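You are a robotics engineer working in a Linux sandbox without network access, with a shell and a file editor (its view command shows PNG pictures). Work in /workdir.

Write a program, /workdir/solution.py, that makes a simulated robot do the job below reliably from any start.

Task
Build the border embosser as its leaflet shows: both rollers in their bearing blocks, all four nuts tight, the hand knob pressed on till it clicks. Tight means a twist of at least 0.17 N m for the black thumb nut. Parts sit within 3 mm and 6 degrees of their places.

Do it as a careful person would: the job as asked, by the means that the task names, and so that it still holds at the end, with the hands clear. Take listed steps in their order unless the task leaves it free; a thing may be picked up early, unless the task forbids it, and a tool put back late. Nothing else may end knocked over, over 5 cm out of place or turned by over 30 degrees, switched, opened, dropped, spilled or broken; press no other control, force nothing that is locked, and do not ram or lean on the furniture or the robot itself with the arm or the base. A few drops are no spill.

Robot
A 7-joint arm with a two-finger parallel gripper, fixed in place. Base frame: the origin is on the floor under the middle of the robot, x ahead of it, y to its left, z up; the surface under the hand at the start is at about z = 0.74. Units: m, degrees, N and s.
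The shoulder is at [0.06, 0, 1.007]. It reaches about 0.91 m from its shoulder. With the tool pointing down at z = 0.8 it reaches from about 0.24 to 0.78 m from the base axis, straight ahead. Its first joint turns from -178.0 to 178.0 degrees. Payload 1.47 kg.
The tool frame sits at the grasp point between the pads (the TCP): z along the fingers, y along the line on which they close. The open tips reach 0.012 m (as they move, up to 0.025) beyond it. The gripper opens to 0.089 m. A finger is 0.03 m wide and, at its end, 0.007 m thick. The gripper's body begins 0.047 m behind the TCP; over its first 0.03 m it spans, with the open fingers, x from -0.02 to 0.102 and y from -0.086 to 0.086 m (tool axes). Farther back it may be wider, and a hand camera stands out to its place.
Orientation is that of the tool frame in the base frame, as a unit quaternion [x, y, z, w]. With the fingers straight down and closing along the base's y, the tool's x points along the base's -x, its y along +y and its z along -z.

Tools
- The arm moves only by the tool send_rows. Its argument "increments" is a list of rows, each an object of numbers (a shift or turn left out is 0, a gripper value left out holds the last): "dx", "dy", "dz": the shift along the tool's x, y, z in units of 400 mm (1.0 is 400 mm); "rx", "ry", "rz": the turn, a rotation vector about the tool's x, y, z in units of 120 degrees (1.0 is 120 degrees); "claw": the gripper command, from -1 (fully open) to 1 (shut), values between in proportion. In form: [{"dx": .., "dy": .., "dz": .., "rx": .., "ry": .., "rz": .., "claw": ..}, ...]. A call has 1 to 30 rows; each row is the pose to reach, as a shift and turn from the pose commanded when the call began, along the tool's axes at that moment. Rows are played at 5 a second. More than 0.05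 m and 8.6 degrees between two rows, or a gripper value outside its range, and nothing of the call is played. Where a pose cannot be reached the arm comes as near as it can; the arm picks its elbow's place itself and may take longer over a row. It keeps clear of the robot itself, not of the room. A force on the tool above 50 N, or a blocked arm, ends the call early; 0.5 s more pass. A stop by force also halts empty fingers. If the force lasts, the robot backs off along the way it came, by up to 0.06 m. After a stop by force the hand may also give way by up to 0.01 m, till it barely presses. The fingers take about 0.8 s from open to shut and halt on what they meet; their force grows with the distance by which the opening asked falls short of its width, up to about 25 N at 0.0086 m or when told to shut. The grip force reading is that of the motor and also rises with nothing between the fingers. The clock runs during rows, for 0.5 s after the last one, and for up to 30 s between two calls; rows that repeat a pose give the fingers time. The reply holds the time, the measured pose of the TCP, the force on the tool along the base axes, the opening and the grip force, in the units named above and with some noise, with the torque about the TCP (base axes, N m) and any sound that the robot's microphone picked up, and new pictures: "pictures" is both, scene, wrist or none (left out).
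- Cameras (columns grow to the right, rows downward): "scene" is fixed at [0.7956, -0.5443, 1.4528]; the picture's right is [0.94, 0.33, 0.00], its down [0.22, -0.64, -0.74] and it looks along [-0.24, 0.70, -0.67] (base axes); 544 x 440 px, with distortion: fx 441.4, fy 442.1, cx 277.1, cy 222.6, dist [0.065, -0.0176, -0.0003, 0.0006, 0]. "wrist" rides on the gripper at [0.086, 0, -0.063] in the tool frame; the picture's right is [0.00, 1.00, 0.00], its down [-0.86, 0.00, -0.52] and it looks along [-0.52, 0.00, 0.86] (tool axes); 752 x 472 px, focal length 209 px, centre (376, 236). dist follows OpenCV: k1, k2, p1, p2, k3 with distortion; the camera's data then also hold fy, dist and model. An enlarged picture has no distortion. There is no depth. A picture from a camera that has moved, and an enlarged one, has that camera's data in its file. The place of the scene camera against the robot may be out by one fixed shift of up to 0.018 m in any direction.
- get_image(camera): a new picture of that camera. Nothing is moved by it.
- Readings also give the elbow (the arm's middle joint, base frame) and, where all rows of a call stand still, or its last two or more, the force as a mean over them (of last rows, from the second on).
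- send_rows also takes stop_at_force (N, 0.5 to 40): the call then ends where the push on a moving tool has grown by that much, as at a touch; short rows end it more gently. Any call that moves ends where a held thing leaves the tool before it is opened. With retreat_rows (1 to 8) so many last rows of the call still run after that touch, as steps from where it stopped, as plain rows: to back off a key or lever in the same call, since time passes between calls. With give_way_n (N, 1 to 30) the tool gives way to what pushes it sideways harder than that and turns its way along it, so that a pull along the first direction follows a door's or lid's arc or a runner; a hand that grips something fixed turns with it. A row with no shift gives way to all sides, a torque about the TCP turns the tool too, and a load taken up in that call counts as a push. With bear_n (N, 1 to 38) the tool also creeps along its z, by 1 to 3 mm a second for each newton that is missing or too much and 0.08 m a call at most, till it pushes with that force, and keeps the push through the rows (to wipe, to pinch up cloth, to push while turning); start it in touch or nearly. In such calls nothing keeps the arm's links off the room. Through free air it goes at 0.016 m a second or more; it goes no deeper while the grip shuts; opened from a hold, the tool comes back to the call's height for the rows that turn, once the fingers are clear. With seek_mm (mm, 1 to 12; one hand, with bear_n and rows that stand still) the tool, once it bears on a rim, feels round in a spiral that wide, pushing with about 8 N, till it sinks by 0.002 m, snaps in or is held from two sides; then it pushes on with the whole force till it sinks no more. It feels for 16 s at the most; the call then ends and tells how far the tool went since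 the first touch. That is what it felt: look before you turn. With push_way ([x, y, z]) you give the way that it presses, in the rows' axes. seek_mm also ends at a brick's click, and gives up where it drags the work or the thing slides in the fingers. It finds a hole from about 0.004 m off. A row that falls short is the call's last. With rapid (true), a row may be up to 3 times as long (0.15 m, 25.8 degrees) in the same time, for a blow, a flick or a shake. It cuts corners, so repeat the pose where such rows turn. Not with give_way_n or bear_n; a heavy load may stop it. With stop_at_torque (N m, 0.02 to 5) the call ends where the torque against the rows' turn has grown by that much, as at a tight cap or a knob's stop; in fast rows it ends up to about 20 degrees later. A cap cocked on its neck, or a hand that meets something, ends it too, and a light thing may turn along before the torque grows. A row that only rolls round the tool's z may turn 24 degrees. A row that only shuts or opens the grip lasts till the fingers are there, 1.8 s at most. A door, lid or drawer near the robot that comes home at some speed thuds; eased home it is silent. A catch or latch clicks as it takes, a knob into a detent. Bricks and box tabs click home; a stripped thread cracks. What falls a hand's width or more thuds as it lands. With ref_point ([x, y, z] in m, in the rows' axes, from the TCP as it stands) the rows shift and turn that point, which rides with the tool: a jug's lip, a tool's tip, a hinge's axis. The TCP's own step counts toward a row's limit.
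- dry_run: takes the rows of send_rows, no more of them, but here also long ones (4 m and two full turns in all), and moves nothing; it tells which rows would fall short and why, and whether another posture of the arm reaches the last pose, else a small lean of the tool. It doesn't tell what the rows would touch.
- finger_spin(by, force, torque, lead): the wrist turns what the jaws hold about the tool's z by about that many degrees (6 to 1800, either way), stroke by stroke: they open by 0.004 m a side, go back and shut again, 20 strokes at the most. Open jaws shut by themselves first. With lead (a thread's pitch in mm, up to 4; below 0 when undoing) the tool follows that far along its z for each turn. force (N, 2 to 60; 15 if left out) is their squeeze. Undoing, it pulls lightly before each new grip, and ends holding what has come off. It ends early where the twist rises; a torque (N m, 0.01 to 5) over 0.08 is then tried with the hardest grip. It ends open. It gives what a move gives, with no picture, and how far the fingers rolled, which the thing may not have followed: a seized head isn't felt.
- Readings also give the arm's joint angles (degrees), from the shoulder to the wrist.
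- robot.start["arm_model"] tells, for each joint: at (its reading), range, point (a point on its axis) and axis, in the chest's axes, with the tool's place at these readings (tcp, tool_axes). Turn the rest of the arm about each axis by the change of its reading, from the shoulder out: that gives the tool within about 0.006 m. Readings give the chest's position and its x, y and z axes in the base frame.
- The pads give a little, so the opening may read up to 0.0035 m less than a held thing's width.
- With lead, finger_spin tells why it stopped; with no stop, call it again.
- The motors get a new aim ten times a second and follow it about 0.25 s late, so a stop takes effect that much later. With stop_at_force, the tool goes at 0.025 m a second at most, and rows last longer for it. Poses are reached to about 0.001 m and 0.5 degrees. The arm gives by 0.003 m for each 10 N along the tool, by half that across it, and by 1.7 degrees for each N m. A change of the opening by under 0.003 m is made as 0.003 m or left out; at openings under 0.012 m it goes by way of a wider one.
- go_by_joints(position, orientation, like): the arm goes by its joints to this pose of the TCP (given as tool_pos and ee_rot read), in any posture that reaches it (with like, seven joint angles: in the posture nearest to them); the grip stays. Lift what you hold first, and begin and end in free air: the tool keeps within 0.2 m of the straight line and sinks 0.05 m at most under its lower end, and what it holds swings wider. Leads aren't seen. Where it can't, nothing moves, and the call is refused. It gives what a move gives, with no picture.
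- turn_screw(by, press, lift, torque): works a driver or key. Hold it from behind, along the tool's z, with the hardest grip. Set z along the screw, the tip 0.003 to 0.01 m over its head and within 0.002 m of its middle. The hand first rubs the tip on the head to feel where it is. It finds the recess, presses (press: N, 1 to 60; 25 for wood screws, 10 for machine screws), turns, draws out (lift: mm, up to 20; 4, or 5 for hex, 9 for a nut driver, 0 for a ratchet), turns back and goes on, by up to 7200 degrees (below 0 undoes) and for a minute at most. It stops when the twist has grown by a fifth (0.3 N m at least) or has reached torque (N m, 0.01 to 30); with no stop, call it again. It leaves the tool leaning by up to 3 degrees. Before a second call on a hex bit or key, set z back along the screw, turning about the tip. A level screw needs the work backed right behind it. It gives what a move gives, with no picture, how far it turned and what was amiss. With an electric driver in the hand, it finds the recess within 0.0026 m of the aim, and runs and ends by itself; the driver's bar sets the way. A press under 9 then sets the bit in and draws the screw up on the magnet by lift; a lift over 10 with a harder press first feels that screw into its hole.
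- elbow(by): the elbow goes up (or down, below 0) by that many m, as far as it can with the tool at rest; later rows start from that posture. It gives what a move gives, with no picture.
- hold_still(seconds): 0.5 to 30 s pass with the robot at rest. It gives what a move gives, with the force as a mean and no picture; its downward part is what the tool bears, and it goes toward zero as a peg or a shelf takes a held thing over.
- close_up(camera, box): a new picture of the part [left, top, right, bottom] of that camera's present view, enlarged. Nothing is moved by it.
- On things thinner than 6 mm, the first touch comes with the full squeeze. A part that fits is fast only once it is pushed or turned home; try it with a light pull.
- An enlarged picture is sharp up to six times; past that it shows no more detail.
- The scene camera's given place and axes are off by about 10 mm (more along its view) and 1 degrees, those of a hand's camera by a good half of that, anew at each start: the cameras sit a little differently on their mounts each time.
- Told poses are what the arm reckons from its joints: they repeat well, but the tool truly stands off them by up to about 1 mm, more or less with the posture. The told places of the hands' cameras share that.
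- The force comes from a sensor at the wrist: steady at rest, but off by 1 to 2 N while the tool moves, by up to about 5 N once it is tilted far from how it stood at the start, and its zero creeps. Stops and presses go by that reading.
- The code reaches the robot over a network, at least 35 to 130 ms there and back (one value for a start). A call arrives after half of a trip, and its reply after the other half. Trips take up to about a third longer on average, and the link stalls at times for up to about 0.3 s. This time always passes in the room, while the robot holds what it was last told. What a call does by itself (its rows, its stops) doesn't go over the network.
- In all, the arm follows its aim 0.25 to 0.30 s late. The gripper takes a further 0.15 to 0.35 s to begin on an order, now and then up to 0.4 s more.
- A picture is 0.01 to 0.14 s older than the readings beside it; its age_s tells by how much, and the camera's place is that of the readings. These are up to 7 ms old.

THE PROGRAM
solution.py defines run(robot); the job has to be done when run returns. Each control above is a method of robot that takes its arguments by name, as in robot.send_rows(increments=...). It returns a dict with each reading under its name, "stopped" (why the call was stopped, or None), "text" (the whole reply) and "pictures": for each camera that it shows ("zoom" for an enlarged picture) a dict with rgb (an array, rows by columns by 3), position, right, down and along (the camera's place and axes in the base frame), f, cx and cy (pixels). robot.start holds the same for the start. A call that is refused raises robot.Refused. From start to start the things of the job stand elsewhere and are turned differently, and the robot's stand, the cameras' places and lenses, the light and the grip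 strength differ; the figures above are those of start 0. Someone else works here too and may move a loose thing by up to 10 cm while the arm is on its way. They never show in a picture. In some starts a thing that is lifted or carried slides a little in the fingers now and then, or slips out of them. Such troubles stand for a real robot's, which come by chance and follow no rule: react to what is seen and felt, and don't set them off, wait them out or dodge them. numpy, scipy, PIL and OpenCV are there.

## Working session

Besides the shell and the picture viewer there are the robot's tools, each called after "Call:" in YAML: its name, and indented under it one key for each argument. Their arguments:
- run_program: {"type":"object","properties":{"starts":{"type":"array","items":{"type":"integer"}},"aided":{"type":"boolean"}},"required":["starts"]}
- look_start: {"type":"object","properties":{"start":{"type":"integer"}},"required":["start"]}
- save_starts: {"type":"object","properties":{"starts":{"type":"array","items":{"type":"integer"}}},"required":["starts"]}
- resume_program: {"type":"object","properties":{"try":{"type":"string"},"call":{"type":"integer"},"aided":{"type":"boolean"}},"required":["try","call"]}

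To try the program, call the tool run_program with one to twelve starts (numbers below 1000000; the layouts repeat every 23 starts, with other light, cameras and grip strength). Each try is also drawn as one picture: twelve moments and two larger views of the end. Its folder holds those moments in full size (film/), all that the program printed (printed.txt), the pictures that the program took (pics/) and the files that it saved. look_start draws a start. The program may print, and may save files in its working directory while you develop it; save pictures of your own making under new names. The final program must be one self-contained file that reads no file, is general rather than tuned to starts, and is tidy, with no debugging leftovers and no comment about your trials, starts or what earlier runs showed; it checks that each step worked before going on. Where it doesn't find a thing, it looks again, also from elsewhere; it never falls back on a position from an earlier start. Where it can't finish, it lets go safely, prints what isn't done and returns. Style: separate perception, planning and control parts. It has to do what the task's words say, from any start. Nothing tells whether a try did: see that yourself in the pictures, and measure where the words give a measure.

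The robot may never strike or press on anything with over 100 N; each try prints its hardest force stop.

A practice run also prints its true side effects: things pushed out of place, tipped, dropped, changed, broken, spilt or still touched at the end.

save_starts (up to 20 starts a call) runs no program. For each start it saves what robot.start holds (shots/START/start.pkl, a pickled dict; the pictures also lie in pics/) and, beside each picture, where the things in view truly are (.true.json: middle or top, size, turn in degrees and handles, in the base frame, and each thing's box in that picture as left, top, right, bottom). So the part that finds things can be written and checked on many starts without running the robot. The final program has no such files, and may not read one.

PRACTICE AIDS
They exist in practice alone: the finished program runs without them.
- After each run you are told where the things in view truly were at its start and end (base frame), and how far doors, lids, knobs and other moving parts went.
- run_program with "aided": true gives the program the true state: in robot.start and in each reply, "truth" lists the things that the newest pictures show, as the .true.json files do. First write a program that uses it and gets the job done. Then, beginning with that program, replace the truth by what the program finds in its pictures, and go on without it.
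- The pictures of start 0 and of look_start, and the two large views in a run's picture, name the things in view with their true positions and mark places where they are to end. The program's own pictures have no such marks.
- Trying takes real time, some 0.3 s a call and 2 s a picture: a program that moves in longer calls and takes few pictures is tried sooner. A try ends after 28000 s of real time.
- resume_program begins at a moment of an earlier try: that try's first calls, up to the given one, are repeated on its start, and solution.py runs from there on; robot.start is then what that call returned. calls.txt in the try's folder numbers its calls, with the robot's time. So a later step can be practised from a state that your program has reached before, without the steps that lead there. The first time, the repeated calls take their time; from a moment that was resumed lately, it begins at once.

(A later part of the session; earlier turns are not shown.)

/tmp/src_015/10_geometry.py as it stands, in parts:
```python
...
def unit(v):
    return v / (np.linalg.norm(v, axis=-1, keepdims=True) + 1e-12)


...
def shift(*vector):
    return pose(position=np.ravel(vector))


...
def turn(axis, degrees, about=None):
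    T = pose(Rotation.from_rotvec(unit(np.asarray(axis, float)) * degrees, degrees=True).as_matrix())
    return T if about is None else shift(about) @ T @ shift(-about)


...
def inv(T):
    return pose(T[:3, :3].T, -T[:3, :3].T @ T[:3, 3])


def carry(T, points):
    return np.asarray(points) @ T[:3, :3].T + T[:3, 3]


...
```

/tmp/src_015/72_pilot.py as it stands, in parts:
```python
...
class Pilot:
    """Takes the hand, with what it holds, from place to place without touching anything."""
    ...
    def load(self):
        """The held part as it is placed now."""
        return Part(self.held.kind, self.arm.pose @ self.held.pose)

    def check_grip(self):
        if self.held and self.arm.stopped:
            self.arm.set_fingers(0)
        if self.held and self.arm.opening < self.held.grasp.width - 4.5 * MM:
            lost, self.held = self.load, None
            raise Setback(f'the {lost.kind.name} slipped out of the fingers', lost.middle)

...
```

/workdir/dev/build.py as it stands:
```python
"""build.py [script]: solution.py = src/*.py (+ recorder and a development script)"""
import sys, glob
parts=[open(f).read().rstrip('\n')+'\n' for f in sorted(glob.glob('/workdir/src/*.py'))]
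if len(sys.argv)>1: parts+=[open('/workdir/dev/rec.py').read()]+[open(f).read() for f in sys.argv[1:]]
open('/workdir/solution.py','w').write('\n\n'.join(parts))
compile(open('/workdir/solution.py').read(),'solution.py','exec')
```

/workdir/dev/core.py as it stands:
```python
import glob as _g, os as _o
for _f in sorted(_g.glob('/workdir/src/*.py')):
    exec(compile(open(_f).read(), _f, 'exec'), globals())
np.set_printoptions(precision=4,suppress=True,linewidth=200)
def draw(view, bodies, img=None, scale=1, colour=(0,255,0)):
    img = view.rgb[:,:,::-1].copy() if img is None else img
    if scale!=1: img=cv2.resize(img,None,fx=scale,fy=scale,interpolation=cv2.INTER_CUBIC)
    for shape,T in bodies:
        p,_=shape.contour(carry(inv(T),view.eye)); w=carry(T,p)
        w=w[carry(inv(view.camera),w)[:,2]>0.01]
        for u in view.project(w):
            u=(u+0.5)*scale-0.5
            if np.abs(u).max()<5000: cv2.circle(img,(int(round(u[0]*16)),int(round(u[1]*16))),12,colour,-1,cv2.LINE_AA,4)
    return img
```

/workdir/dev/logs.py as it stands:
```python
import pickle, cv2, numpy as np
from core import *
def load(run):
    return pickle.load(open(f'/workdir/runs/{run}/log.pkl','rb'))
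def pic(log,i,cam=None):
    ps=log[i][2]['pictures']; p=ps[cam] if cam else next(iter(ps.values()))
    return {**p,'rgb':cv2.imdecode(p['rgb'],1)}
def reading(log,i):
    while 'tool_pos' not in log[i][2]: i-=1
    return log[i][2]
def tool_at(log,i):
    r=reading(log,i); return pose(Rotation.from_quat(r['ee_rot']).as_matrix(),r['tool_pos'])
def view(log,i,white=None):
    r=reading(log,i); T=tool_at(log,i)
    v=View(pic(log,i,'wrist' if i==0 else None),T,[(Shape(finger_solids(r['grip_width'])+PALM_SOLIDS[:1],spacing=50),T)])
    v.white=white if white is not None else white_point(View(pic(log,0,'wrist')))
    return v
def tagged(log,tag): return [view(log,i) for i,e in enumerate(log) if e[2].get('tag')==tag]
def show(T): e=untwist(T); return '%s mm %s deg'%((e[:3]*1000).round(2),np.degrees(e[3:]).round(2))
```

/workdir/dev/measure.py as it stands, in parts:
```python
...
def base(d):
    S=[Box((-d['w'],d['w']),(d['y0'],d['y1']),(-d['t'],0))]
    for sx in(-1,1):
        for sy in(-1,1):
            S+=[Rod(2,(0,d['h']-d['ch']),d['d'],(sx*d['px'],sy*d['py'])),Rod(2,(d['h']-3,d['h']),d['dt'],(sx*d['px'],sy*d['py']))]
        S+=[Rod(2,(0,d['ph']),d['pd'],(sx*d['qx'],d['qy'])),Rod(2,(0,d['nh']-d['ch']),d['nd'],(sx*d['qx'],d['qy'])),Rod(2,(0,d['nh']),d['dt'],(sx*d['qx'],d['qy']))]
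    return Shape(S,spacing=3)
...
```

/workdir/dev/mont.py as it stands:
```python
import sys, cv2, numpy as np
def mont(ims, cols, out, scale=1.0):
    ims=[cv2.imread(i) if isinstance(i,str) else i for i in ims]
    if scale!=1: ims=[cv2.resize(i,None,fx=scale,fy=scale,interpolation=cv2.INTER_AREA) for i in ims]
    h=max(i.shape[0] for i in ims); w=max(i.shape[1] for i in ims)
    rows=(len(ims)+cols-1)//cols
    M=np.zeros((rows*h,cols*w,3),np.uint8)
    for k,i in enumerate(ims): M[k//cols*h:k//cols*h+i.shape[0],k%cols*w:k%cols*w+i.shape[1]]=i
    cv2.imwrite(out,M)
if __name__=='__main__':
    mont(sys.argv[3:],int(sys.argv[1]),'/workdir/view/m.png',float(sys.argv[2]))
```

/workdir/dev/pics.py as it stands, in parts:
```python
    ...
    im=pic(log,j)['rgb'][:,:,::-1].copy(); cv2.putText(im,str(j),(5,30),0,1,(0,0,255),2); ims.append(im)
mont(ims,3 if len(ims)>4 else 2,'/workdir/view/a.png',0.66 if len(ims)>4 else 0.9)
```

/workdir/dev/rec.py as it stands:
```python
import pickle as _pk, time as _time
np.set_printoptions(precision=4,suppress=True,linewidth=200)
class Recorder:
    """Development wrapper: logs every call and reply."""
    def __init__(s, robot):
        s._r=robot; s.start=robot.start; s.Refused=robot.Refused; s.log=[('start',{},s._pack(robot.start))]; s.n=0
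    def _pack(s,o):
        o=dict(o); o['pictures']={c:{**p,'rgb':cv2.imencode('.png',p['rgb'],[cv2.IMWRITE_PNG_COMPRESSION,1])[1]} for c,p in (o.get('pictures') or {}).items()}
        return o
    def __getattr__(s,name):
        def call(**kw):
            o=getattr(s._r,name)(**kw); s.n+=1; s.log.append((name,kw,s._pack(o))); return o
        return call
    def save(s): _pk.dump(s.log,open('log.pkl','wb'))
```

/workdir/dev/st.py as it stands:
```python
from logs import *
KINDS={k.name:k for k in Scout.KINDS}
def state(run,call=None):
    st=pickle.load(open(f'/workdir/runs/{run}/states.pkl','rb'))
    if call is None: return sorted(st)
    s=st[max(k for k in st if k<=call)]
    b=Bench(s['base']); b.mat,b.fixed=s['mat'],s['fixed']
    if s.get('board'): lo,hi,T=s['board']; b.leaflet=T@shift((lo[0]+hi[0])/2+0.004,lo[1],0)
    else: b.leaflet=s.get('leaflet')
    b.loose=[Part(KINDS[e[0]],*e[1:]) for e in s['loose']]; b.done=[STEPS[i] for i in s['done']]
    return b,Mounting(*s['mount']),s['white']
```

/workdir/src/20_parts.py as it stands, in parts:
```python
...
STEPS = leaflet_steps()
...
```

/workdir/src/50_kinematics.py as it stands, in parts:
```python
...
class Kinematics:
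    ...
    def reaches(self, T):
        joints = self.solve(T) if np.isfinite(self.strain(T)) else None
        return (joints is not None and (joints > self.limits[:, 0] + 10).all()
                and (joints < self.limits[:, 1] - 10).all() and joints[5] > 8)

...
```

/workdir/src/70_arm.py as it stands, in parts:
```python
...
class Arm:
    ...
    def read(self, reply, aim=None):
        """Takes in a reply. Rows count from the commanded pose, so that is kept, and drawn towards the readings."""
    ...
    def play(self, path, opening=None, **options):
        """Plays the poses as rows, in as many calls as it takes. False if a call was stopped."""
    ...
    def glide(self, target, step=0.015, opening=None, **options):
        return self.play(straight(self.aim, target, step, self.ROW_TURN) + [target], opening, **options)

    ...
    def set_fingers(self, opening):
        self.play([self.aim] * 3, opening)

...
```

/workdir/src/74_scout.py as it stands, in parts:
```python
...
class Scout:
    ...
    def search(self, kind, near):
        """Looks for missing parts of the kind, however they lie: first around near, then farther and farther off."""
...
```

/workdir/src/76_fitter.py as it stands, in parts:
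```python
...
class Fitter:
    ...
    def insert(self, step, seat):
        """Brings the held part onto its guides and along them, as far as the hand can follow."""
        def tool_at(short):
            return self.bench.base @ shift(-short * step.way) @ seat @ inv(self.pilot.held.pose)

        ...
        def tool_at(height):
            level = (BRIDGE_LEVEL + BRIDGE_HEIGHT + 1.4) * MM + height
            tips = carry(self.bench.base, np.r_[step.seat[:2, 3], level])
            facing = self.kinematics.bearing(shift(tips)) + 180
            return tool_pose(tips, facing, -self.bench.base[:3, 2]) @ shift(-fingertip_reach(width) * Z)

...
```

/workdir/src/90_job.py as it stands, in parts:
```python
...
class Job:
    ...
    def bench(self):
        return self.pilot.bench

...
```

```bash
cd /workdir && cat > dev/slips.py <<'EOF'
import sys,glob,re,os; sys.path.insert(0,'/workdir/dev')
from st import *
for d in sorted(glob.glob('/workdir/runs/*')):
    run=os.path.basename(d)
    if run<sys.argv[1] or not os.path.exists(d+'/trace.txt') or not os.path.exists(d+'/states.pkl'): continue
    L=open(d+'/trace.txt').read().split('\n')
    idx=[i for i,l in enumerate(L) if 'slipped' in l and '!!' in l]
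    if not idx: continue
    log=load(run); st=pickle.load(open(d+'/states.pkl','rb'))
    for i in idx:
        n=int(L[i].split()[0]); base=st[max(k for k in st if k<=n)]['base']
        p=(carry(inv(base),tool_at(log,n)[:3,3])*1000).round()
        prev=next(l for l in L[i::-1] if ' take [' in l); nxt=next((l for l in L[i:] if ' take [' in l),'')
        f=lambda l:re.search(r'take (\[.*?\])',l)[1] if l else None
        print(run,re.search('the (.*) slipped',L[i])[1][:10],'from',f(prev),'at',p,'next take',f(nxt))
EOF
python3 dev/slips.py 010 | sed 's/  */ /g'
```

```text
014_start3 black bear from [-383. -85. -3.] at [-296. -64. 78.] next take [-354. -78. -3.]
014_start3 white bear from [-269. 36. 3.] at [-176. 21. 114.] next take [-239. 29. 2.]
014_start4 thumb nut from [ 263. -226. -7.] at [ 254. -220. 69.] next take [ 421. -114. -12.]
015_start1 white bear from [-270. -73. 1.] at [-206. -58. 98.] next take [-254. -70. 0.]
015_start7 white bear from [-270. -74. 2.] at [-233. -64. 86.] next take [-272. -72. 2.]
015_start8 blue beari from [-195. -73. -6.] at [-96. -20. 151.] next take [-145. -45. -5.]
017_start11 bridge from [-270. -177. 3.] at [-263. -173. 69.] next take [-269. -176. 2.]
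017_start17 feed plate from [-111. -172. 1.] at [-115. -201. 35.] next take [-111. -174. 0.]
018_start19 bridge from [-275. -213. -4.] at [-275. -218. 31.] next take [-275. -212. -4.]
022_start23 black bear from [-432. -39. -6.] at [ 60. 1. 148.] next take [259. 47. 2.]
022_start23 feed plate from [ -35. -184. 1.] at [ -52. -172. 81.] next take [ -33. -185. 1.]
022_start23 spacer from [ 360. -145. -6.] at [ 254. -107. 75.] next take [ 320. -132. -7.]
022_start24 bridge from [-270. -177. 1.] at [-109. -72. 150.] next take [-132. -88. -0.]
022_start24 thumb nut from [ 252. -156. -7.] at [185. -93. 91.] next take [ 237. -139. -7.]
022_start28 black bear from [-350. -77. -1.] at [ 45. -3. 158.] next take [ -6. -13. 12.]
022_start28 thumb nut from [ 377. -152. -8.] at [188. -74. 110.] next take [ 201. -215. -6.]
022_start29 white bear from [-271. -73. 0.] at [-271. -72. 45.] next take [-271. -73. 1.]
022_start29 spacer from [ 318. -128. -6.] at [ 87. -66. 147.] next take [ 280. -123. -8.]
```

```bash
cd /workdir && cat > dev/drop.py <<'EOF'
import random as _rnd
_DROP_P=0.3; _DROP_SEED=1; _DROP_STEPS=range(2,19)
_dropped=set(); _cur={}
def _hook():
    ins,trav=Fitter.insert,Pilot.travel
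    def insert(s,step,seat):
        i=STEPS.index(step)
        if 'rng' not in _cur: _cur['rng']=_rnd.Random(int(abs(s.bench.base[0,3]*1e5))+_DROP_SEED)
        _cur['drop']=i not in _dropped and i in _DROP_STEPS and _cur['rng'].random()<_DROP_P; _dropped.add(i); _cur['i']=i
        return ins(s,step,seat)
    def travel(s,target,opening=None):
        if s.held and _cur.pop('drop',False):
            rng=_cur['rng']; way=unit((s.arm.pose-target)[:3,3]*[1,1,0]); d=rng.uniform(0.0,0.075)
            T=shift(way*d+Z*rng.uniform(0,0.012))@target@turn(Z,rng.uniform(-1,1)*d*300)
            trav(s,T if s.kinematics.reaches(T) else target)
            print('DROP step',_cur['i'],'call',s.arm.robot.n,(carry(inv(s.bench.base),s.load.middle)*1000).round())
            s.arm.play([s.arm.aim]*3,s.arm.opening+0.008); s.arm.glide(shift(0,0,.03)@s.arm.aim); s.arm.set_fingers(0)
            s.check_grip()
        return trav(s,target,opening)
    Fitter.insert,Pilot.travel=insert,travel
    Job.TRIES=4
_hook()
EOF
python3 dev/build.py dev/drop.py dev/trace.py
```

```text
(no output)
```

Call:
run_program:
  starts: [1,2,3,4,5,6]
  aided: true

```text
start 1: the program ran to its end; ended at 370 s after 174 calls; force stops 0; side effects: none; picture: runs/023_start1/film.png
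truly, at the start (base frame, m): black bearing block middle [0.29, 0.448, 0.758], turned 9.0 degrees; black bearing block middle [0.122, 0.417, 0.752], turned 115.0 degrees; white bearing block middle [0.385, 0.456, 0.761], turned -45.0 degrees; white bearing block middle [0.308, 0.378, 0.761], turned -45.0 degrees; blue bearing block middle [0.504, 0.589, 0.748], turned 143.0 degrees; blue bearing block middle [0.361, 0.325, 0.754], turned -45.0 degrees; black rubber roller middle [0.767, 0.088, 0.761], turned -135.0 degrees; gold pattern roller middle [0.724, 0.033, 0.761], turned -136.0 degrees; silver feed plate middle [0.409, 0.129, 0.759], turned 124.0 degrees; cream bridge middle [0.233, 0.304, 0.762], turned -45.0 degrees; red spacer middle [0.664, 0.117, 0.753], turned -116.0 degrees; red spacer middle [0.704, -0.02, 0.753], turned 78.0 degrees; red spacer middle [0.546, -0.076, 0.753], turned 65.0 degrees; red spacer middle [0.72, -0.231, 0.747], turned 132.0 degrees; black thumb nut middle [0.519, -0.028, 0.753], turned 80.0 degrees; black thumb nut middle [0.619, -0.05, 0.753], turned -167.0 degrees
truly, at the end (base frame, m): black bearing block middle [0.507, 0.281, 0.772], turned -46.0 degrees; black bearing block middle [0.592, 0.197, 0.772], turned 135.0 degrees; white bearing block middle [0.385, 0.456, 0.761], turned -45.0 degrees; white bearing block middle [0.308, 0.378, 0.761], turned -45.0 degrees; blue bearing block middle [0.504, 0.589, 0.748], turned 143.0 degrees; blue bearing block middle [0.361, 0.325, 0.754], turned -45.0 degrees; black rubber roller middle [0.61, 0.172, 0.786], turned 64.0 degrees; gold pattern roller middle [0.724, 0.033, 0.761], turned -135.0 degrees; silver feed plate middle [0.409, 0.129, 0.759], turned 124.0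 degrees; cream bridge middle [0.233, 0.304, 0.762], turned -45.0 degrees; red spacer middle [0.664, 0.117, 0.753], turned -116.0 degrees; red spacer middle [0.704, -0.02, 0.753], turned 78.0 degrees; red spacer middle [0.546, -0.076, 0.753], turned 65.0 degrees; red spacer middle [0.72, -0.231, 0.747], turned 132.0 degrees; black thumb nut middle [0.519, -0.028, 0.753], turned 80.0 degrees; black thumb nut middle [0.619, -0.05, 0.753], turned -167.0 degrees
DROP step 2 call 81 [ 73.  12. 128.]
Setback: the rubber roller slipped out of the fingers.
Setback: the rubber roller is not where it was.
Setback: the rubber roller is not where it was.
Setback: the rubber roller is not where it was.
Not finished, because the rubber roller is not where it was. Still to be mounted: rubber roller, feed plate, white bearing block, white bearing block, gold roller, blue bearing block, blue bearing block, spacer, spacer, spacer, spacer, bridge, thumb nut, thumb nut, thumb nut, thumb nut, hand knob.

start 2: the program ran to its end; ended at 601 s after 305 calls; force stops 0; side effects: none; picture: runs/023_start2/film.png
truly, at the start (base frame, m): black bearing block middle [0.236, 0.484, 0.757], turned -25.0 degrees; black bearing block middle [0.163, 0.487, 0.752], turned 119.0 degrees; white bearing block middle [0.406, 0.457, 0.761], turned 109.0 degrees; white bearing block middle [0.298, 0.397, 0.761], turned 63.0 degrees; blue bearing block middle [0.375, 0.556, 0.752], turned -117.0 degrees; blue bearing block middle [0.378, 0.325, 0.754], turned 122.0 degrees; black rubber roller middle [0.767, 0.088, 0.761], turned -135.0 degrees; gold pattern roller middle [0.724, 0.033, 0.761], turned -136.0 degrees; silver feed plate middle [0.389, 0.143, 0.761], turned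 73.0 degrees; cream bridge middle [0.233, 0.304, 0.762], turned -45.0 degrees; red spacer middle [0.722, -0.154, 0.75], turned -2.0 degrees; red spacer middle [0.627, -0.098, 0.753], turned 4.0 degrees; red spacer middle [0.608, -0.007, 0.753], turned -22.0 degrees; red spacer middle [0.669, -0.127, 0.753], turned -54.0 degrees; black thumb nut middle [0.544, -0.014, 0.753], turned -45.0 degrees; black thumb nut middle [0.651, -0.03, 0.753], turned 42.0 degrees
truly, at the end (base frame, m): black bearing block middle [0.592, 0.196, 0.772], turned -44.0 degrees; black bearing block middle [0.507, 0.281, 0.772], turned 135.0 degrees; white bearing block middle [0.508, 0.282, 0.799], turned 135.0 degrees; white bearing block middle [0.592, 0.197, 0.799], turned 135.0 degrees; blue bearing block middle [0.593, 0.197, 0.823], turned -45.0 degrees; blue bearing block middle [0.507, 0.282, 0.823], turned 135.0 degrees; black rubber roller middle [0.55, 0.239, 0.783], turned 45.0 degrees; gold pattern roller middle [0.556, 0.234, 0.814], turned 45.0 degrees; silver feed plate middle [0.52, 0.209, 0.801], turned 135.0 degrees; cream bridge middle [0.233, 0.304, 0.762], turned -45.0 degrees; red spacer middle [0.722, -0.153, 0.75], turned -2.0 degrees; red spacer middle [0.488, 0.262, 0.838], turned 47.0 degrees; red spacer middle [0.612, 0.217, 0.838], turned -31.0 degrees; black thumb nut middle [0.544, -0.014, 0.753], turned -45.0 degrees; black thumb nut middle [0.651, -0.03, 0.753], turned 42.0 degrees; black thumb nut middle [0.526, -0.075, 0.751], turned -51.0 degrees
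DROP step 10 call 239 [110. -24. 120.]
Setback: the spacer slipped out of the fingers.
DROP step 11 call 277 [-46.  23. 126.]
Setback: the spacer slipped out of the fingers.
Setback: the spacer could not be taken as it lay.
Setback: the spacer could not be taken as it lay.
Setback: the spacer could not be taken as it lay.
Not finished, because the spacer could not be taken as it lay. Still to be mounted: spacer, spacer, bridge, thumb nut, thumb nut, thumb nut, thumb nut, hand knob.

start 3: the program ran to its end; ended at 1835 s after 656 calls; force stops 0; side effects: none; picture: runs/023_start3/film.png
truly, at the start (base frame, m): black bearing block middle [0.232, 0.627, 0.752], turned -57.0 degrees; black bearing block middle [0.219, 0.52, 0.758], turned 128.0 degrees; white bearing block middle [0.385, 0.527, 0.761], turned -45.0 degrees; white bearing block middle [0.308, 0.449, 0.761], turned -45.0 degrees; blue bearing block middle [0.619, 0.362, 0.754], turned 24.0 degrees; blue bearing block middle [0.406, 0.39, 0.754], turned 13.0 degrees; black rubber roller middle [0.767, 0.159, 0.761], turned -135.0 degrees; gold pattern roller middle [0.724, 0.104, 0.761], turned -136.0 degrees; silver feed plate middle [0.355, 0.281, 0.759], turned -92.0 degrees; cream bridge middle [0.187, 0.365, 0.758], turned 120.0 degrees; red spacer middle [0.594, 0.106, 0.753], turned -45.0 degrees; red spacer middle [0.563, -0.03, 0.753], turned -176.0 degrees; red spacer middle [0.654, -0.009, 0.753], turned 138.0 degrees; red spacer middle [0.825, 0.087, 0.753], turned 128.0 degrees; black thumb nut middle [0.547, 0.042, 0.753], turned 132.0 degrees; black thumb nut middle [0.598, 0.021, 0.753], turned 82.0 degrees
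truly, at the end (base frame, m): black bearing block middle [0.587, 0.27, 0.772], turned -40.0 degrees; black bearing block middle [0.496, 0.346, 0.772], turned 140.0 degrees; white bearing block middle [0.496, 0.346, 0.799], turned -40.0 degrees; white bearing block middle [0.587, 0.27, 0.799], turned -40.0 degrees; blue bearing block middle [0.587, 0.269, 0.823], turned -41.0 degrees; blue bearing block middle [0.496, 0.347, 0.823], turned -40.0 degrees; black rubber roller middle [0.541, 0.309, 0.783], turned -130.0 degrees; gold pattern roller middle [0.549, 0.302, 0.814], turned 50.0 degrees; silver feed plate middle [0.514, 0.275, 0.801], turned -41.0 degrees; cream bridge middle [0.541, 0.307, 0.853], turned -40.0 degrees; red spacer middle [0.478, 0.325, 0.838], turned -20.0 degrees; red spacer middle [0.605, 0.29, 0.838], turned -142.0 degrees; red spacer middle [0.513, 0.368, 0.838], turned 170.0 degrees; red spacer middle [0.569, 0.249, 0.838], turned 138.0 degrees; black thumb nut middle [0.605, 0.291, 0.859], turned 131.0 degrees; black thumb nut middle [0.477, 0.325, 0.859], turned 88.0 degrees
DROP step 4 call 118 [-62.   0. 131.]
Setback: the white bearing block slipped out of the fingers.
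Setback: the white bearing block would not go in.
DROP step 8 call 296 [ 36.  64. 124.]
Setback: the blue bearing block slipped out of the fingers.
Setback: the blue bearing block is not on its seat.
Setback: the thumb nut did not get tight.
The embosser is built: four nuts are tight and the knob has clicked.

start 4: the program ran to its end; ended at 1461 s after 588 calls; force stops 0; side effects: none; picture: runs/023_start4/film.png
truly, at the start (base frame, m): black bearing block middle [0.229, 0.685, 0.752], turned 0.0 degrees; black bearing block middle [0.204, 0.573, 0.758], turned 103.0 degrees; white bearing block middle [0.371, 0.555, 0.761], turned -92.0 degrees; white bearing block middle [0.253, 0.492, 0.761], turned 0.0 degrees; blue bearing block middle [0.403, 0.509, 0.754], turned -45.0 degrees; blue bearing block middle [0.348, 0.443, 0.754], turned -168.0 degrees; black rubber roller middle [0.732, 0.194, 0.761], turned -135.0 degrees; gold pattern roller middle [0.688, 0.139, 0.761], turned -135.0 degrees; silver feed plate middle [0.356, 0.279, 0.761], turned 145.0 degrees; cream bridge middle [0.162, 0.409, 0.76], turned -68.0 degrees; red spacer middle [0.559, 0.141, 0.753], turned -45.0 degrees; red spacer middle [0.602, 0.139, 0.753], turned 18.0 degrees; red spacer middle [0.676, 0.082, 0.753], turned 48.0 degrees; red spacer middle [0.645, -0.089, 0.747], turned 112.0 degrees; black thumb nut middle [0.491, 0.066, 0.753], turned -155.0 degrees; black thumb nut middle [0.625, 0.052, 0.753], turned -68.0 degrees
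truly, at the end (base frame, m): black bearing block middle [0.558, 0.302, 0.772], turned -45.0 degrees; black bearing block middle [0.473, 0.388, 0.772], turned 134.0 degrees; white bearing block middle [0.557, 0.303, 0.799], turned -45.0 degrees; white bearing block middle [0.473, 0.387, 0.799], turned -46.0 degrees; blue bearing block middle [0.473, 0.388, 0.823], turned -46.0 degrees; blue bearing block middle [0.558, 0.302, 0.823], turned -45.0 degrees; black rubber roller middle [0.515, 0.345, 0.783], turned 45.0 degrees; gold pattern roller middle [0.521, 0.339, 0.814], turned -135.0 degrees; silver feed plate middle [0.485, 0.314, 0.801], turned 135.0 degrees; cream bridge middle [0.515, 0.345, 0.853], turned -45.0 degrees; red spacer middle [0.493, 0.407, 0.838], turned -11.0 degrees; red spacer middle [0.537, 0.282, 0.838], turned 40.0 degrees; red spacer middle [0.577, 0.322, 0.838], turned 67.0 degrees; red spacer middle [0.453, 0.368, 0.838], turned 163.0 degrees; black thumb nut middle [0.549, 0.455, 0.747], turned -48.0 degrees; black thumb nut middle [0.577, 0.322, 0.859], turned -62.0 degrees
DROP step 4 call 118 [-128.  -24.  133.]
Setback: the white bearing block slipped out of the fingers.
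DROP step 6 call 178 [ 76.  -6. 128.]
Setback: the gold roller slipped out of the fingers.
DROP step 8 call 239 [ 42.  -3. 127.]
Setback: the blue bearing block slipped out of the fingers.
Setback: no single grasp takes the blue bearing block to its seat.
Setback: the bridge slipped out of the fingers.
Setback: the fingers met something beside the bridge.
DROP step 14 call 436 [-50. -29. 130.]
Setback: the thumb nut slipped out of the fingers.
DROP step 15 call 493 [ 76.  -3. 128.]
Setback: the thumb nut slipped out of the fingers.
DROP step 16 call 555 [-33.  22. 122.]
Setback: the thumb nut slipped out of the fingers.
Setback: the fingers met something beside the thumb nut.
Setback: the fingers met something beside the thumb nut.
Setback: the thumb nut could not be taken as it lay.
Not finished, because the thumb nut could not be taken as it lay. Still to be mounted: thumb nut, thumb nut, hand knob.

start 5: the program ran to its end; ended at 834 s after 453 calls; force stops 0; side effects: none; picture: runs/023_start5/film.png
truly, at the start (base frame, m): black bearing block middle [0.177, 0.501, 0.758], turned -39.0 degrees; black bearing block middle [0.096, 0.55, 0.752], turned -8.0 degrees; white bearing block middle [0.315, 0.527, 0.761], turned -45.0 degrees; white bearing block middle [0.237, 0.449, 0.761], turned -45.0 degrees; blue bearing block middle [0.368, 0.474, 0.754], turned -45.0 degrees; blue bearing block middle [0.267, 0.314, 0.754], turned -65.0 degrees; black rubber roller middle [0.697, 0.159, 0.761], turned -135.0 degrees; gold pattern roller middle [0.653, 0.104, 0.761], turned -136.0 degrees; silver feed plate middle [0.346, 0.182, 0.753], turned -155.0 degrees; cream bridge middle [0.163, 0.375, 0.762], turned -45.0 degrees;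 red spacer middle [0.648, -0.021, 0.753], turned -150.0 degrees; red spacer middle [0.54, 0.041, 0.753], turned -127.0 degrees; red spacer middle [0.585, -0.052, 0.753], turned 145.0 degrees; red spacer middle [0.673, -0.107, 0.747], turned -118.0 degrees; black thumb nut middle [0.482, 0.077, 0.753], turned 160.0 degrees; black thumb nut middle [0.468, 0.016, 0.753], turned -55.0 degrees
truly, at the end (base frame, m): black bearing block middle [0.522, 0.267, 0.772], turned -45.0 degrees; black bearing block middle [0.437, 0.352, 0.772], turned -45.0 degrees; white bearing block middle [0.437, 0.353, 0.799], turned -45.0 degrees; white bearing block middle [0.522, 0.267, 0.799], turned -45.0 degrees; blue bearing block middle [0.437, 0.353, 0.823], turned -45.0 degrees; blue bearing block middle [0.451, 0.26, 0.806], turned -41.0 degrees; black rubber roller middle [0.479, 0.31, 0.783], turned 45.0 degrees; gold pattern roller middle [0.486, 0.304, 0.814], turned 45.0 degrees; silver feed plate middle [0.449, 0.28, 0.801], turned 135.0 degrees; cream bridge middle [0.163, 0.375, 0.762], turned -45.0 degrees; red spacer middle [0.648, -0.021, 0.753], turned -150.0 degrees; red spacer middle [0.54, 0.041, 0.753], turned -127.0 degrees; red spacer middle [0.585, -0.052, 0.753], turned 145.0 degrees; red spacer middle [0.673, -0.107, 0.747], turned -118.0 degrees; black thumb nut middle [0.482, 0.077, 0.753], turned 160.0 degrees; black thumb nut middle [0.468, 0.016, 0.753], turned -55.0 degrees
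DROP step 5 call 141 [ -3. -14. 127.]
Setback: the white bearing block slipped out of the fingers.
Setback: the white bearing block could not be taken as it lay.
Setback: the white bearing block could not be taken as it lay.
DROP step 8 call 239 [ 18. -29. 129.]
Setback: the blue bearing block slipped out of the fingers.
Setback: no blue bearing block is to be seen.
Setback: no blue bearing block is to be seen.
Setback: no blue bearing block is to be seen.
Not finished, because no blue bearing block is to be seen. Still to be mounted: blue bearing block, spacer, spacer, spacer, spacer, bridge, thumb nut, thumb nut, thumb nut, thumb nut, hand knob.

start 6: the program ran to its end; ended at 1574 s after 600 calls; force stops 4, the hardest at 50 N; side effects: none; picture: runs/023_start6/film.png
truly, at the start (base frame, m): black bearing block middle [0.218, 0.632, 0.756], turned -171.0 degrees; black bearing block middle [0.164, 0.55, 0.758], turned 108.0 degrees; white bearing block middle [0.341, 0.578, 0.761], turned 96.0 degrees; white bearing block middle [0.272, 0.484, 0.761], turned -45.0 degrees; blue bearing block middle [0.403, 0.509, 0.754], turned -45.0 degrees; blue bearing block middle [0.325, 0.431, 0.754], turned -45.0 degrees; black rubber roller middle [0.732, 0.194, 0.761], turned -135.0 degrees; gold pattern roller middle [0.688, 0.139, 0.761], turned -135.0 degrees; silver feed plate middle [0.312, 0.307, 0.759], turned 123.0 degrees; cream bridge middle [0.189, 0.386, 0.761], turned -44.0 degrees; red spacer middle [0.733, -0.041, 0.747], turned 137.0 degrees; red spacer middle [0.648, 0.029, 0.753], turned 136.0 degrees; red spacer middle [0.624, 0.061, 0.753], turned 172.0 degrees; red spacer middle [0.694, 0.038, 0.753], turned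 -20.0 degrees; black thumb nut middle [0.588, 0.169, 0.753], turned -136.0 degrees; black thumb nut middle [0.567, -0.031, 0.753], turned -60.0 degrees
truly, at the end (base frame, m): black bearing block middle [0.558, 0.303, 0.772], turned 135.0 degrees; white bearing block middle [0.557, 0.303, 0.799], turned 135.0 degrees; white bearing block middle [0.473, 0.388, 0.799], turned -45.0 degrees; blue bearing block middle [0.557, 0.303, 0.823], turned -45.0 degrees; blue bearing block middle [0.472, 0.388, 0.823], turned -45.0 degrees; black rubber roller middle [0.515, 0.346, 0.783], turned -135.0 degrees; gold pattern roller middle [0.52, 0.34, 0.814], turned 45.0 degrees; silver feed plate middle [0.484, 0.315, 0.801], turned 135.0 degrees; cream bridge middle [0.514, 0.345, 0.853], turned 135.0 degrees; red spacer middle [0.452, 0.368, 0.838], turned -174.0 degrees; red spacer middle [0.577, 0.322, 0.838], turned -167.0 degrees; red spacer middle [0.537, 0.282, 0.838], turned 17.0 degrees; black thumb nut middle [0.577, 0.323, 0.859], turned -145.0 degrees; black thumb nut middle [0.452, 0.368, 0.859], turned -50.0 degrees; black thumb nut middle [0.486, 0.308, 0.806], turned -128.0 degrees; black thumb nut middle [0.492, 0.407, 0.859], turned 133.0 degrees
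DROP step 2 call 77 [ 29.   5. 128.]
Setback: the rubber roller slipped out of the fingers.
DROP step 3 call 115 [-31. -71. 124.]
Setback: the feed plate slipped out of the fingers.
DROP step 7 call 219 [-122.   17.  129.]
Setback: the blue bearing block slipped out of the fingers.
Setback: the arm did not get to where it was sent.
Setback: the arm did not get to where it was sent.
Setback: the blue bearing block is not where it was.
DROP step 11 call 341 [-32.  19. 124.]
Setback: the spacer slipped out of the fingers.
Setback: the spacer could not be taken as it lay.
DROP step 16 call 509 [ -2. -18. 122.]
Setback: the thumb nut slipped out of the fingers.
Setback: the thumb nut could not be taken as it lay.
Setback: the thumb nut is not where it was.
Setback: the thumb nut could not be taken as it lay.
Setback: the thumb nut could not be taken as it lay.
Setback: the thumb nut is not where it was.
Not finished, because the thumb nut is not where it was. Still to be mounted: thumb nut, hand knob.
```

```bash
cd /workdir && for r in 1 2 5; do echo "== $r"; tail -32 runs/023_start$r/trace.txt | sed 's/  */ /g; s/the force on the tool.*| heard//' | grep -v "stock: turned" | cut -c1-190 | tail -19; done; python3 - <<'EOF'
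import sys; sys.path.insert(0,'dev')
from logs import *
from mont import mont
ims=[]
for run,c in (('1',84),('2',280),('4',558),('5',242),('6',512),('6',222)):
    log=load('023_start'+run)
    js=[j for j in range(c,c+14) if log[j][2].get('pictures')][:2]
    j=js[1]
    im=pic(log,j)['rgb'][:,:,::-1].copy(); cv2.putText(im,f'{run}:{j}',(5,30),0,1,(0,0,255),2); ims.append(im)
mont(ims,3,'/workdir/view/a.png',0.66)
EOF
```

```text
== 1
 127 265 stock [('rubbe', 0.48, [91.0, -19.0, 1.0], 6), ('rubbe', 0.19, [248.0, 222.0, 6.0], 0), ('rubbe', 0.36, [0.0, 32.0, 3.0], 6), ('rubbe', 0.21, [70.0, 22.0, 6.0], 4)]
 131 275 stock [('rubbe', 0.44, [118.0, -289.0, -4.0], 2), ('rubbe', 0.41, [-1.0, -289.0, -4.0], 0), ('rubbe', 0.13, [-0.0, -168.0, -4.0], 2), ('rubbe', 0.17, [-67.0, -18.0, 19.0], 6)]
 135 284 stock [('rubbe', 0.1, [227.0, 155.0, -4.0], 7), ('rubbe', 0.07, [299.0, 276.0, 8.0], 5), ('rubbe', 0.04, [285.0, 217.0, 8.0], 4)]
 140 292 stock [('rubbe', 0.48, [94.0, 17.0, -5.0], 3), ('rubbe', 0.26, [175.0, -283.0, 3.0], 0)]
 144 300 stock [('rubbe', 0.01, [-13.0, 60.0, 5.0], 0), ('rubbe', 0.29, [-2.0, -37.0, 24.0], 2)]
 148 307 stock [('rubbe', 0.59, [-2.0, 35.0, 9.0], 9)]
 148 307 take [-2. 35. 9.] cost 27 lean 14/10 roll 70/69 [-17. 0. 19.]
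 150 323 look_again None
 150 323 !! take Setback the rubber roller is not where it was
 150 323 STEP 2 rubber roller rss 274
 155 330 base [0.1 0. 0.1] [ 0. -0. 0.] 0.81 z 759.6
 155 330 seat None
 159 334 stock [('rubbe', 0.49, [89.0, 3.0, -5.0], 10), ('rubbe', 0.07, [211.0, -21.0, -1.0], 0), ('rubbe', 0.41, [35.0, -65.0, 6.0], 7), ('rubbe', 0.38, [-69.0, -27.0, 9.0], 26)]
 163 342 stock [('rubbe', 0.44, [89.0, 4.0, 6.0], 0), ('rubbe', 0.29, [-38.0, -163.0, 3.0], 12), ('rubbe', 0.07, [209.0, -23.0, -0.0], 2), ('rubbe', 0.38, [-54.0, -30.0, 20.0], 3)]
 167 350 stock [('rubbe', 0.45, [94.0, -22.0, -6.0], 0), ('rubbe', 0.15, [241.0, 205.0, 3.0], 2), ('rubbe', 0.12, [226.0, 161.0, 5.0], 0), ('rubbe', 0.45, [67.0, -18.0, 26.0], 16)]
 171 359 stock [('rubbe', 0.52, [-198.0, -306.0, -9.0], 6), ('rubbe', 0.43, [118.0, -290.0, -7.0], 0), ('rubbe', 0.26, [-55.0, 10.0, 15.0], 3)]
 171 359 take [-198. -306. -9.] cost 17 lean 16/10 roll -44/71 [ 3. 0. 16.]
 173 367 look_again None
 173 367 !! take Setback the rubber roller is not where it was
== 2
 280 485 !! travel Setback the spacer slipped out of the fingers
 280 485 STEP 11 spacer rss 266
 284 488 base [-0.7 -0.6 -0.6] [-0.2 0.2 -0.1] 0.83 z 761.0
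 284 488 seat None
 288 493 stock [('space', 0.0, [148.0, 41.0, -10.0], 90), ('space', 0.0, [161.0, 36.0, -9.0], 0), ('space', 0.0, [173.0, 34.0, -2.0], 117), ('space', 0.0, [81.0, 57.0, -14.0], 90), ('space',
 288 493 !! nudge spacer
 288 493 !! carry_out Setback the spacer could not be taken as it lay
 288 493 STEP 11 spacer rss 283
 292 526 base [ 0.3 0.3 -0.1] [ 0. 0. -0.] 0.83 z 760.9
 292 526 seat None
 296 531 stock [('space', 0.0, [84.0, 59.0, -15.0], 11), ('space', 0.0, [-96.0, -29.0, -11.0], 90), ('space', 0.0, [-115.0, -24.0, -9.0], 90), ('space', 0.0, [149.0, 33.0, -13.0], 90), ('spa
 296 531 !! nudge spacer
 296 531 !! carry_out Setback the spacer could not be taken as it lay
 296 531 STEP 11 spacer rss 284
 300 564 base [-0.1 -0.2 -0.1] [-0. -0. -0.] 0.83 z 760.7
 300 564 seat None
 304 569 stock [('space', 0.0, [83.0, 60.0, -11.0], 15), ('space', 0.0, [-103.0, -29.0, -9.0], 90), ('space', 0.0, [160.0, 35.0, -11.0], 10), ('space', 0.0, [176.0, 34.0, -7.0], 118), ('spac
 304 569 !! nudge spacer
 304 569 !! carry_out Setback the spacer could not be taken as it lay
== 5
 386 704 base [-0. -0.2 0.1] [-0. 0. 0.] 0.81 z 760.7
 386 704 seat None
 390 710 stock [('blue ', 0.0, [-88.0, -4.0, -2.0], 90), ('blue ', 0.0, [-113.0, 25.0, -16.0], 8), ('blue ', 0.0, [-53.0, 40.0, -3.0], 72), ('blue ', 0.0, [-49.0, 55.0, -12.0], 86), ('blue '
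 394 719 stock [('blue ', 0.09, [-5.0, -92.0, -3.0], 74), ('blue ', 0.0, [-122.0, -25.0, -10.0], 91), ('blue ', 0.0, [-50.0, 36.0, 2.0], 107), ('blue ', 0.24, [6.0, -58.0, 14.0], 10), ('blue
 398 727 stock [('blue ', 0.05, [-250.0, 292.0, -14.0], 90), ('blue ', 0.0, [-60.0, -6.0, 4.0], 90)]
 402 735 stock [('blue ', 0.0, [-109.0, 26.0, -10.0], 90), ('blue ', 0.25, [37.0, -50.0, 13.0], 115), ('blue ', 0.24, [0.0, -46.0, 19.0], 107), ('blue ', 0.1, [-4.0, -78.0, 11.0], 77)]
 406 744 stock [('blue ', 0.0, [-16.0, -28.0, 4.0], 90)]
 410 750 stock [('blue ', 0.0, [16.0, 68.0, -11.0], 90), ('blue ', 0.0, [-34.0, 62.0, -3.0], 90), ('blue ', 0.0, [32.0, -14.0, 4.0], 90), ('blue ', 0.0, [13.0, -26.0, 5.0], 0), ('blue ', 0.0
 414 758 stock []
 418 766 stock []
 422 773 stock []
 426 779 stock [('blue ', 0.0, [-33.0, 14.0, 4.0], 90)]
 431 790 stock []
 435 799 stock []
 439 805 stock []
 444 816 stock []
 448 823 stock []
 452 831 stock []
 452 831 !! carry_out Setback no blue bearing block is to be seen
```

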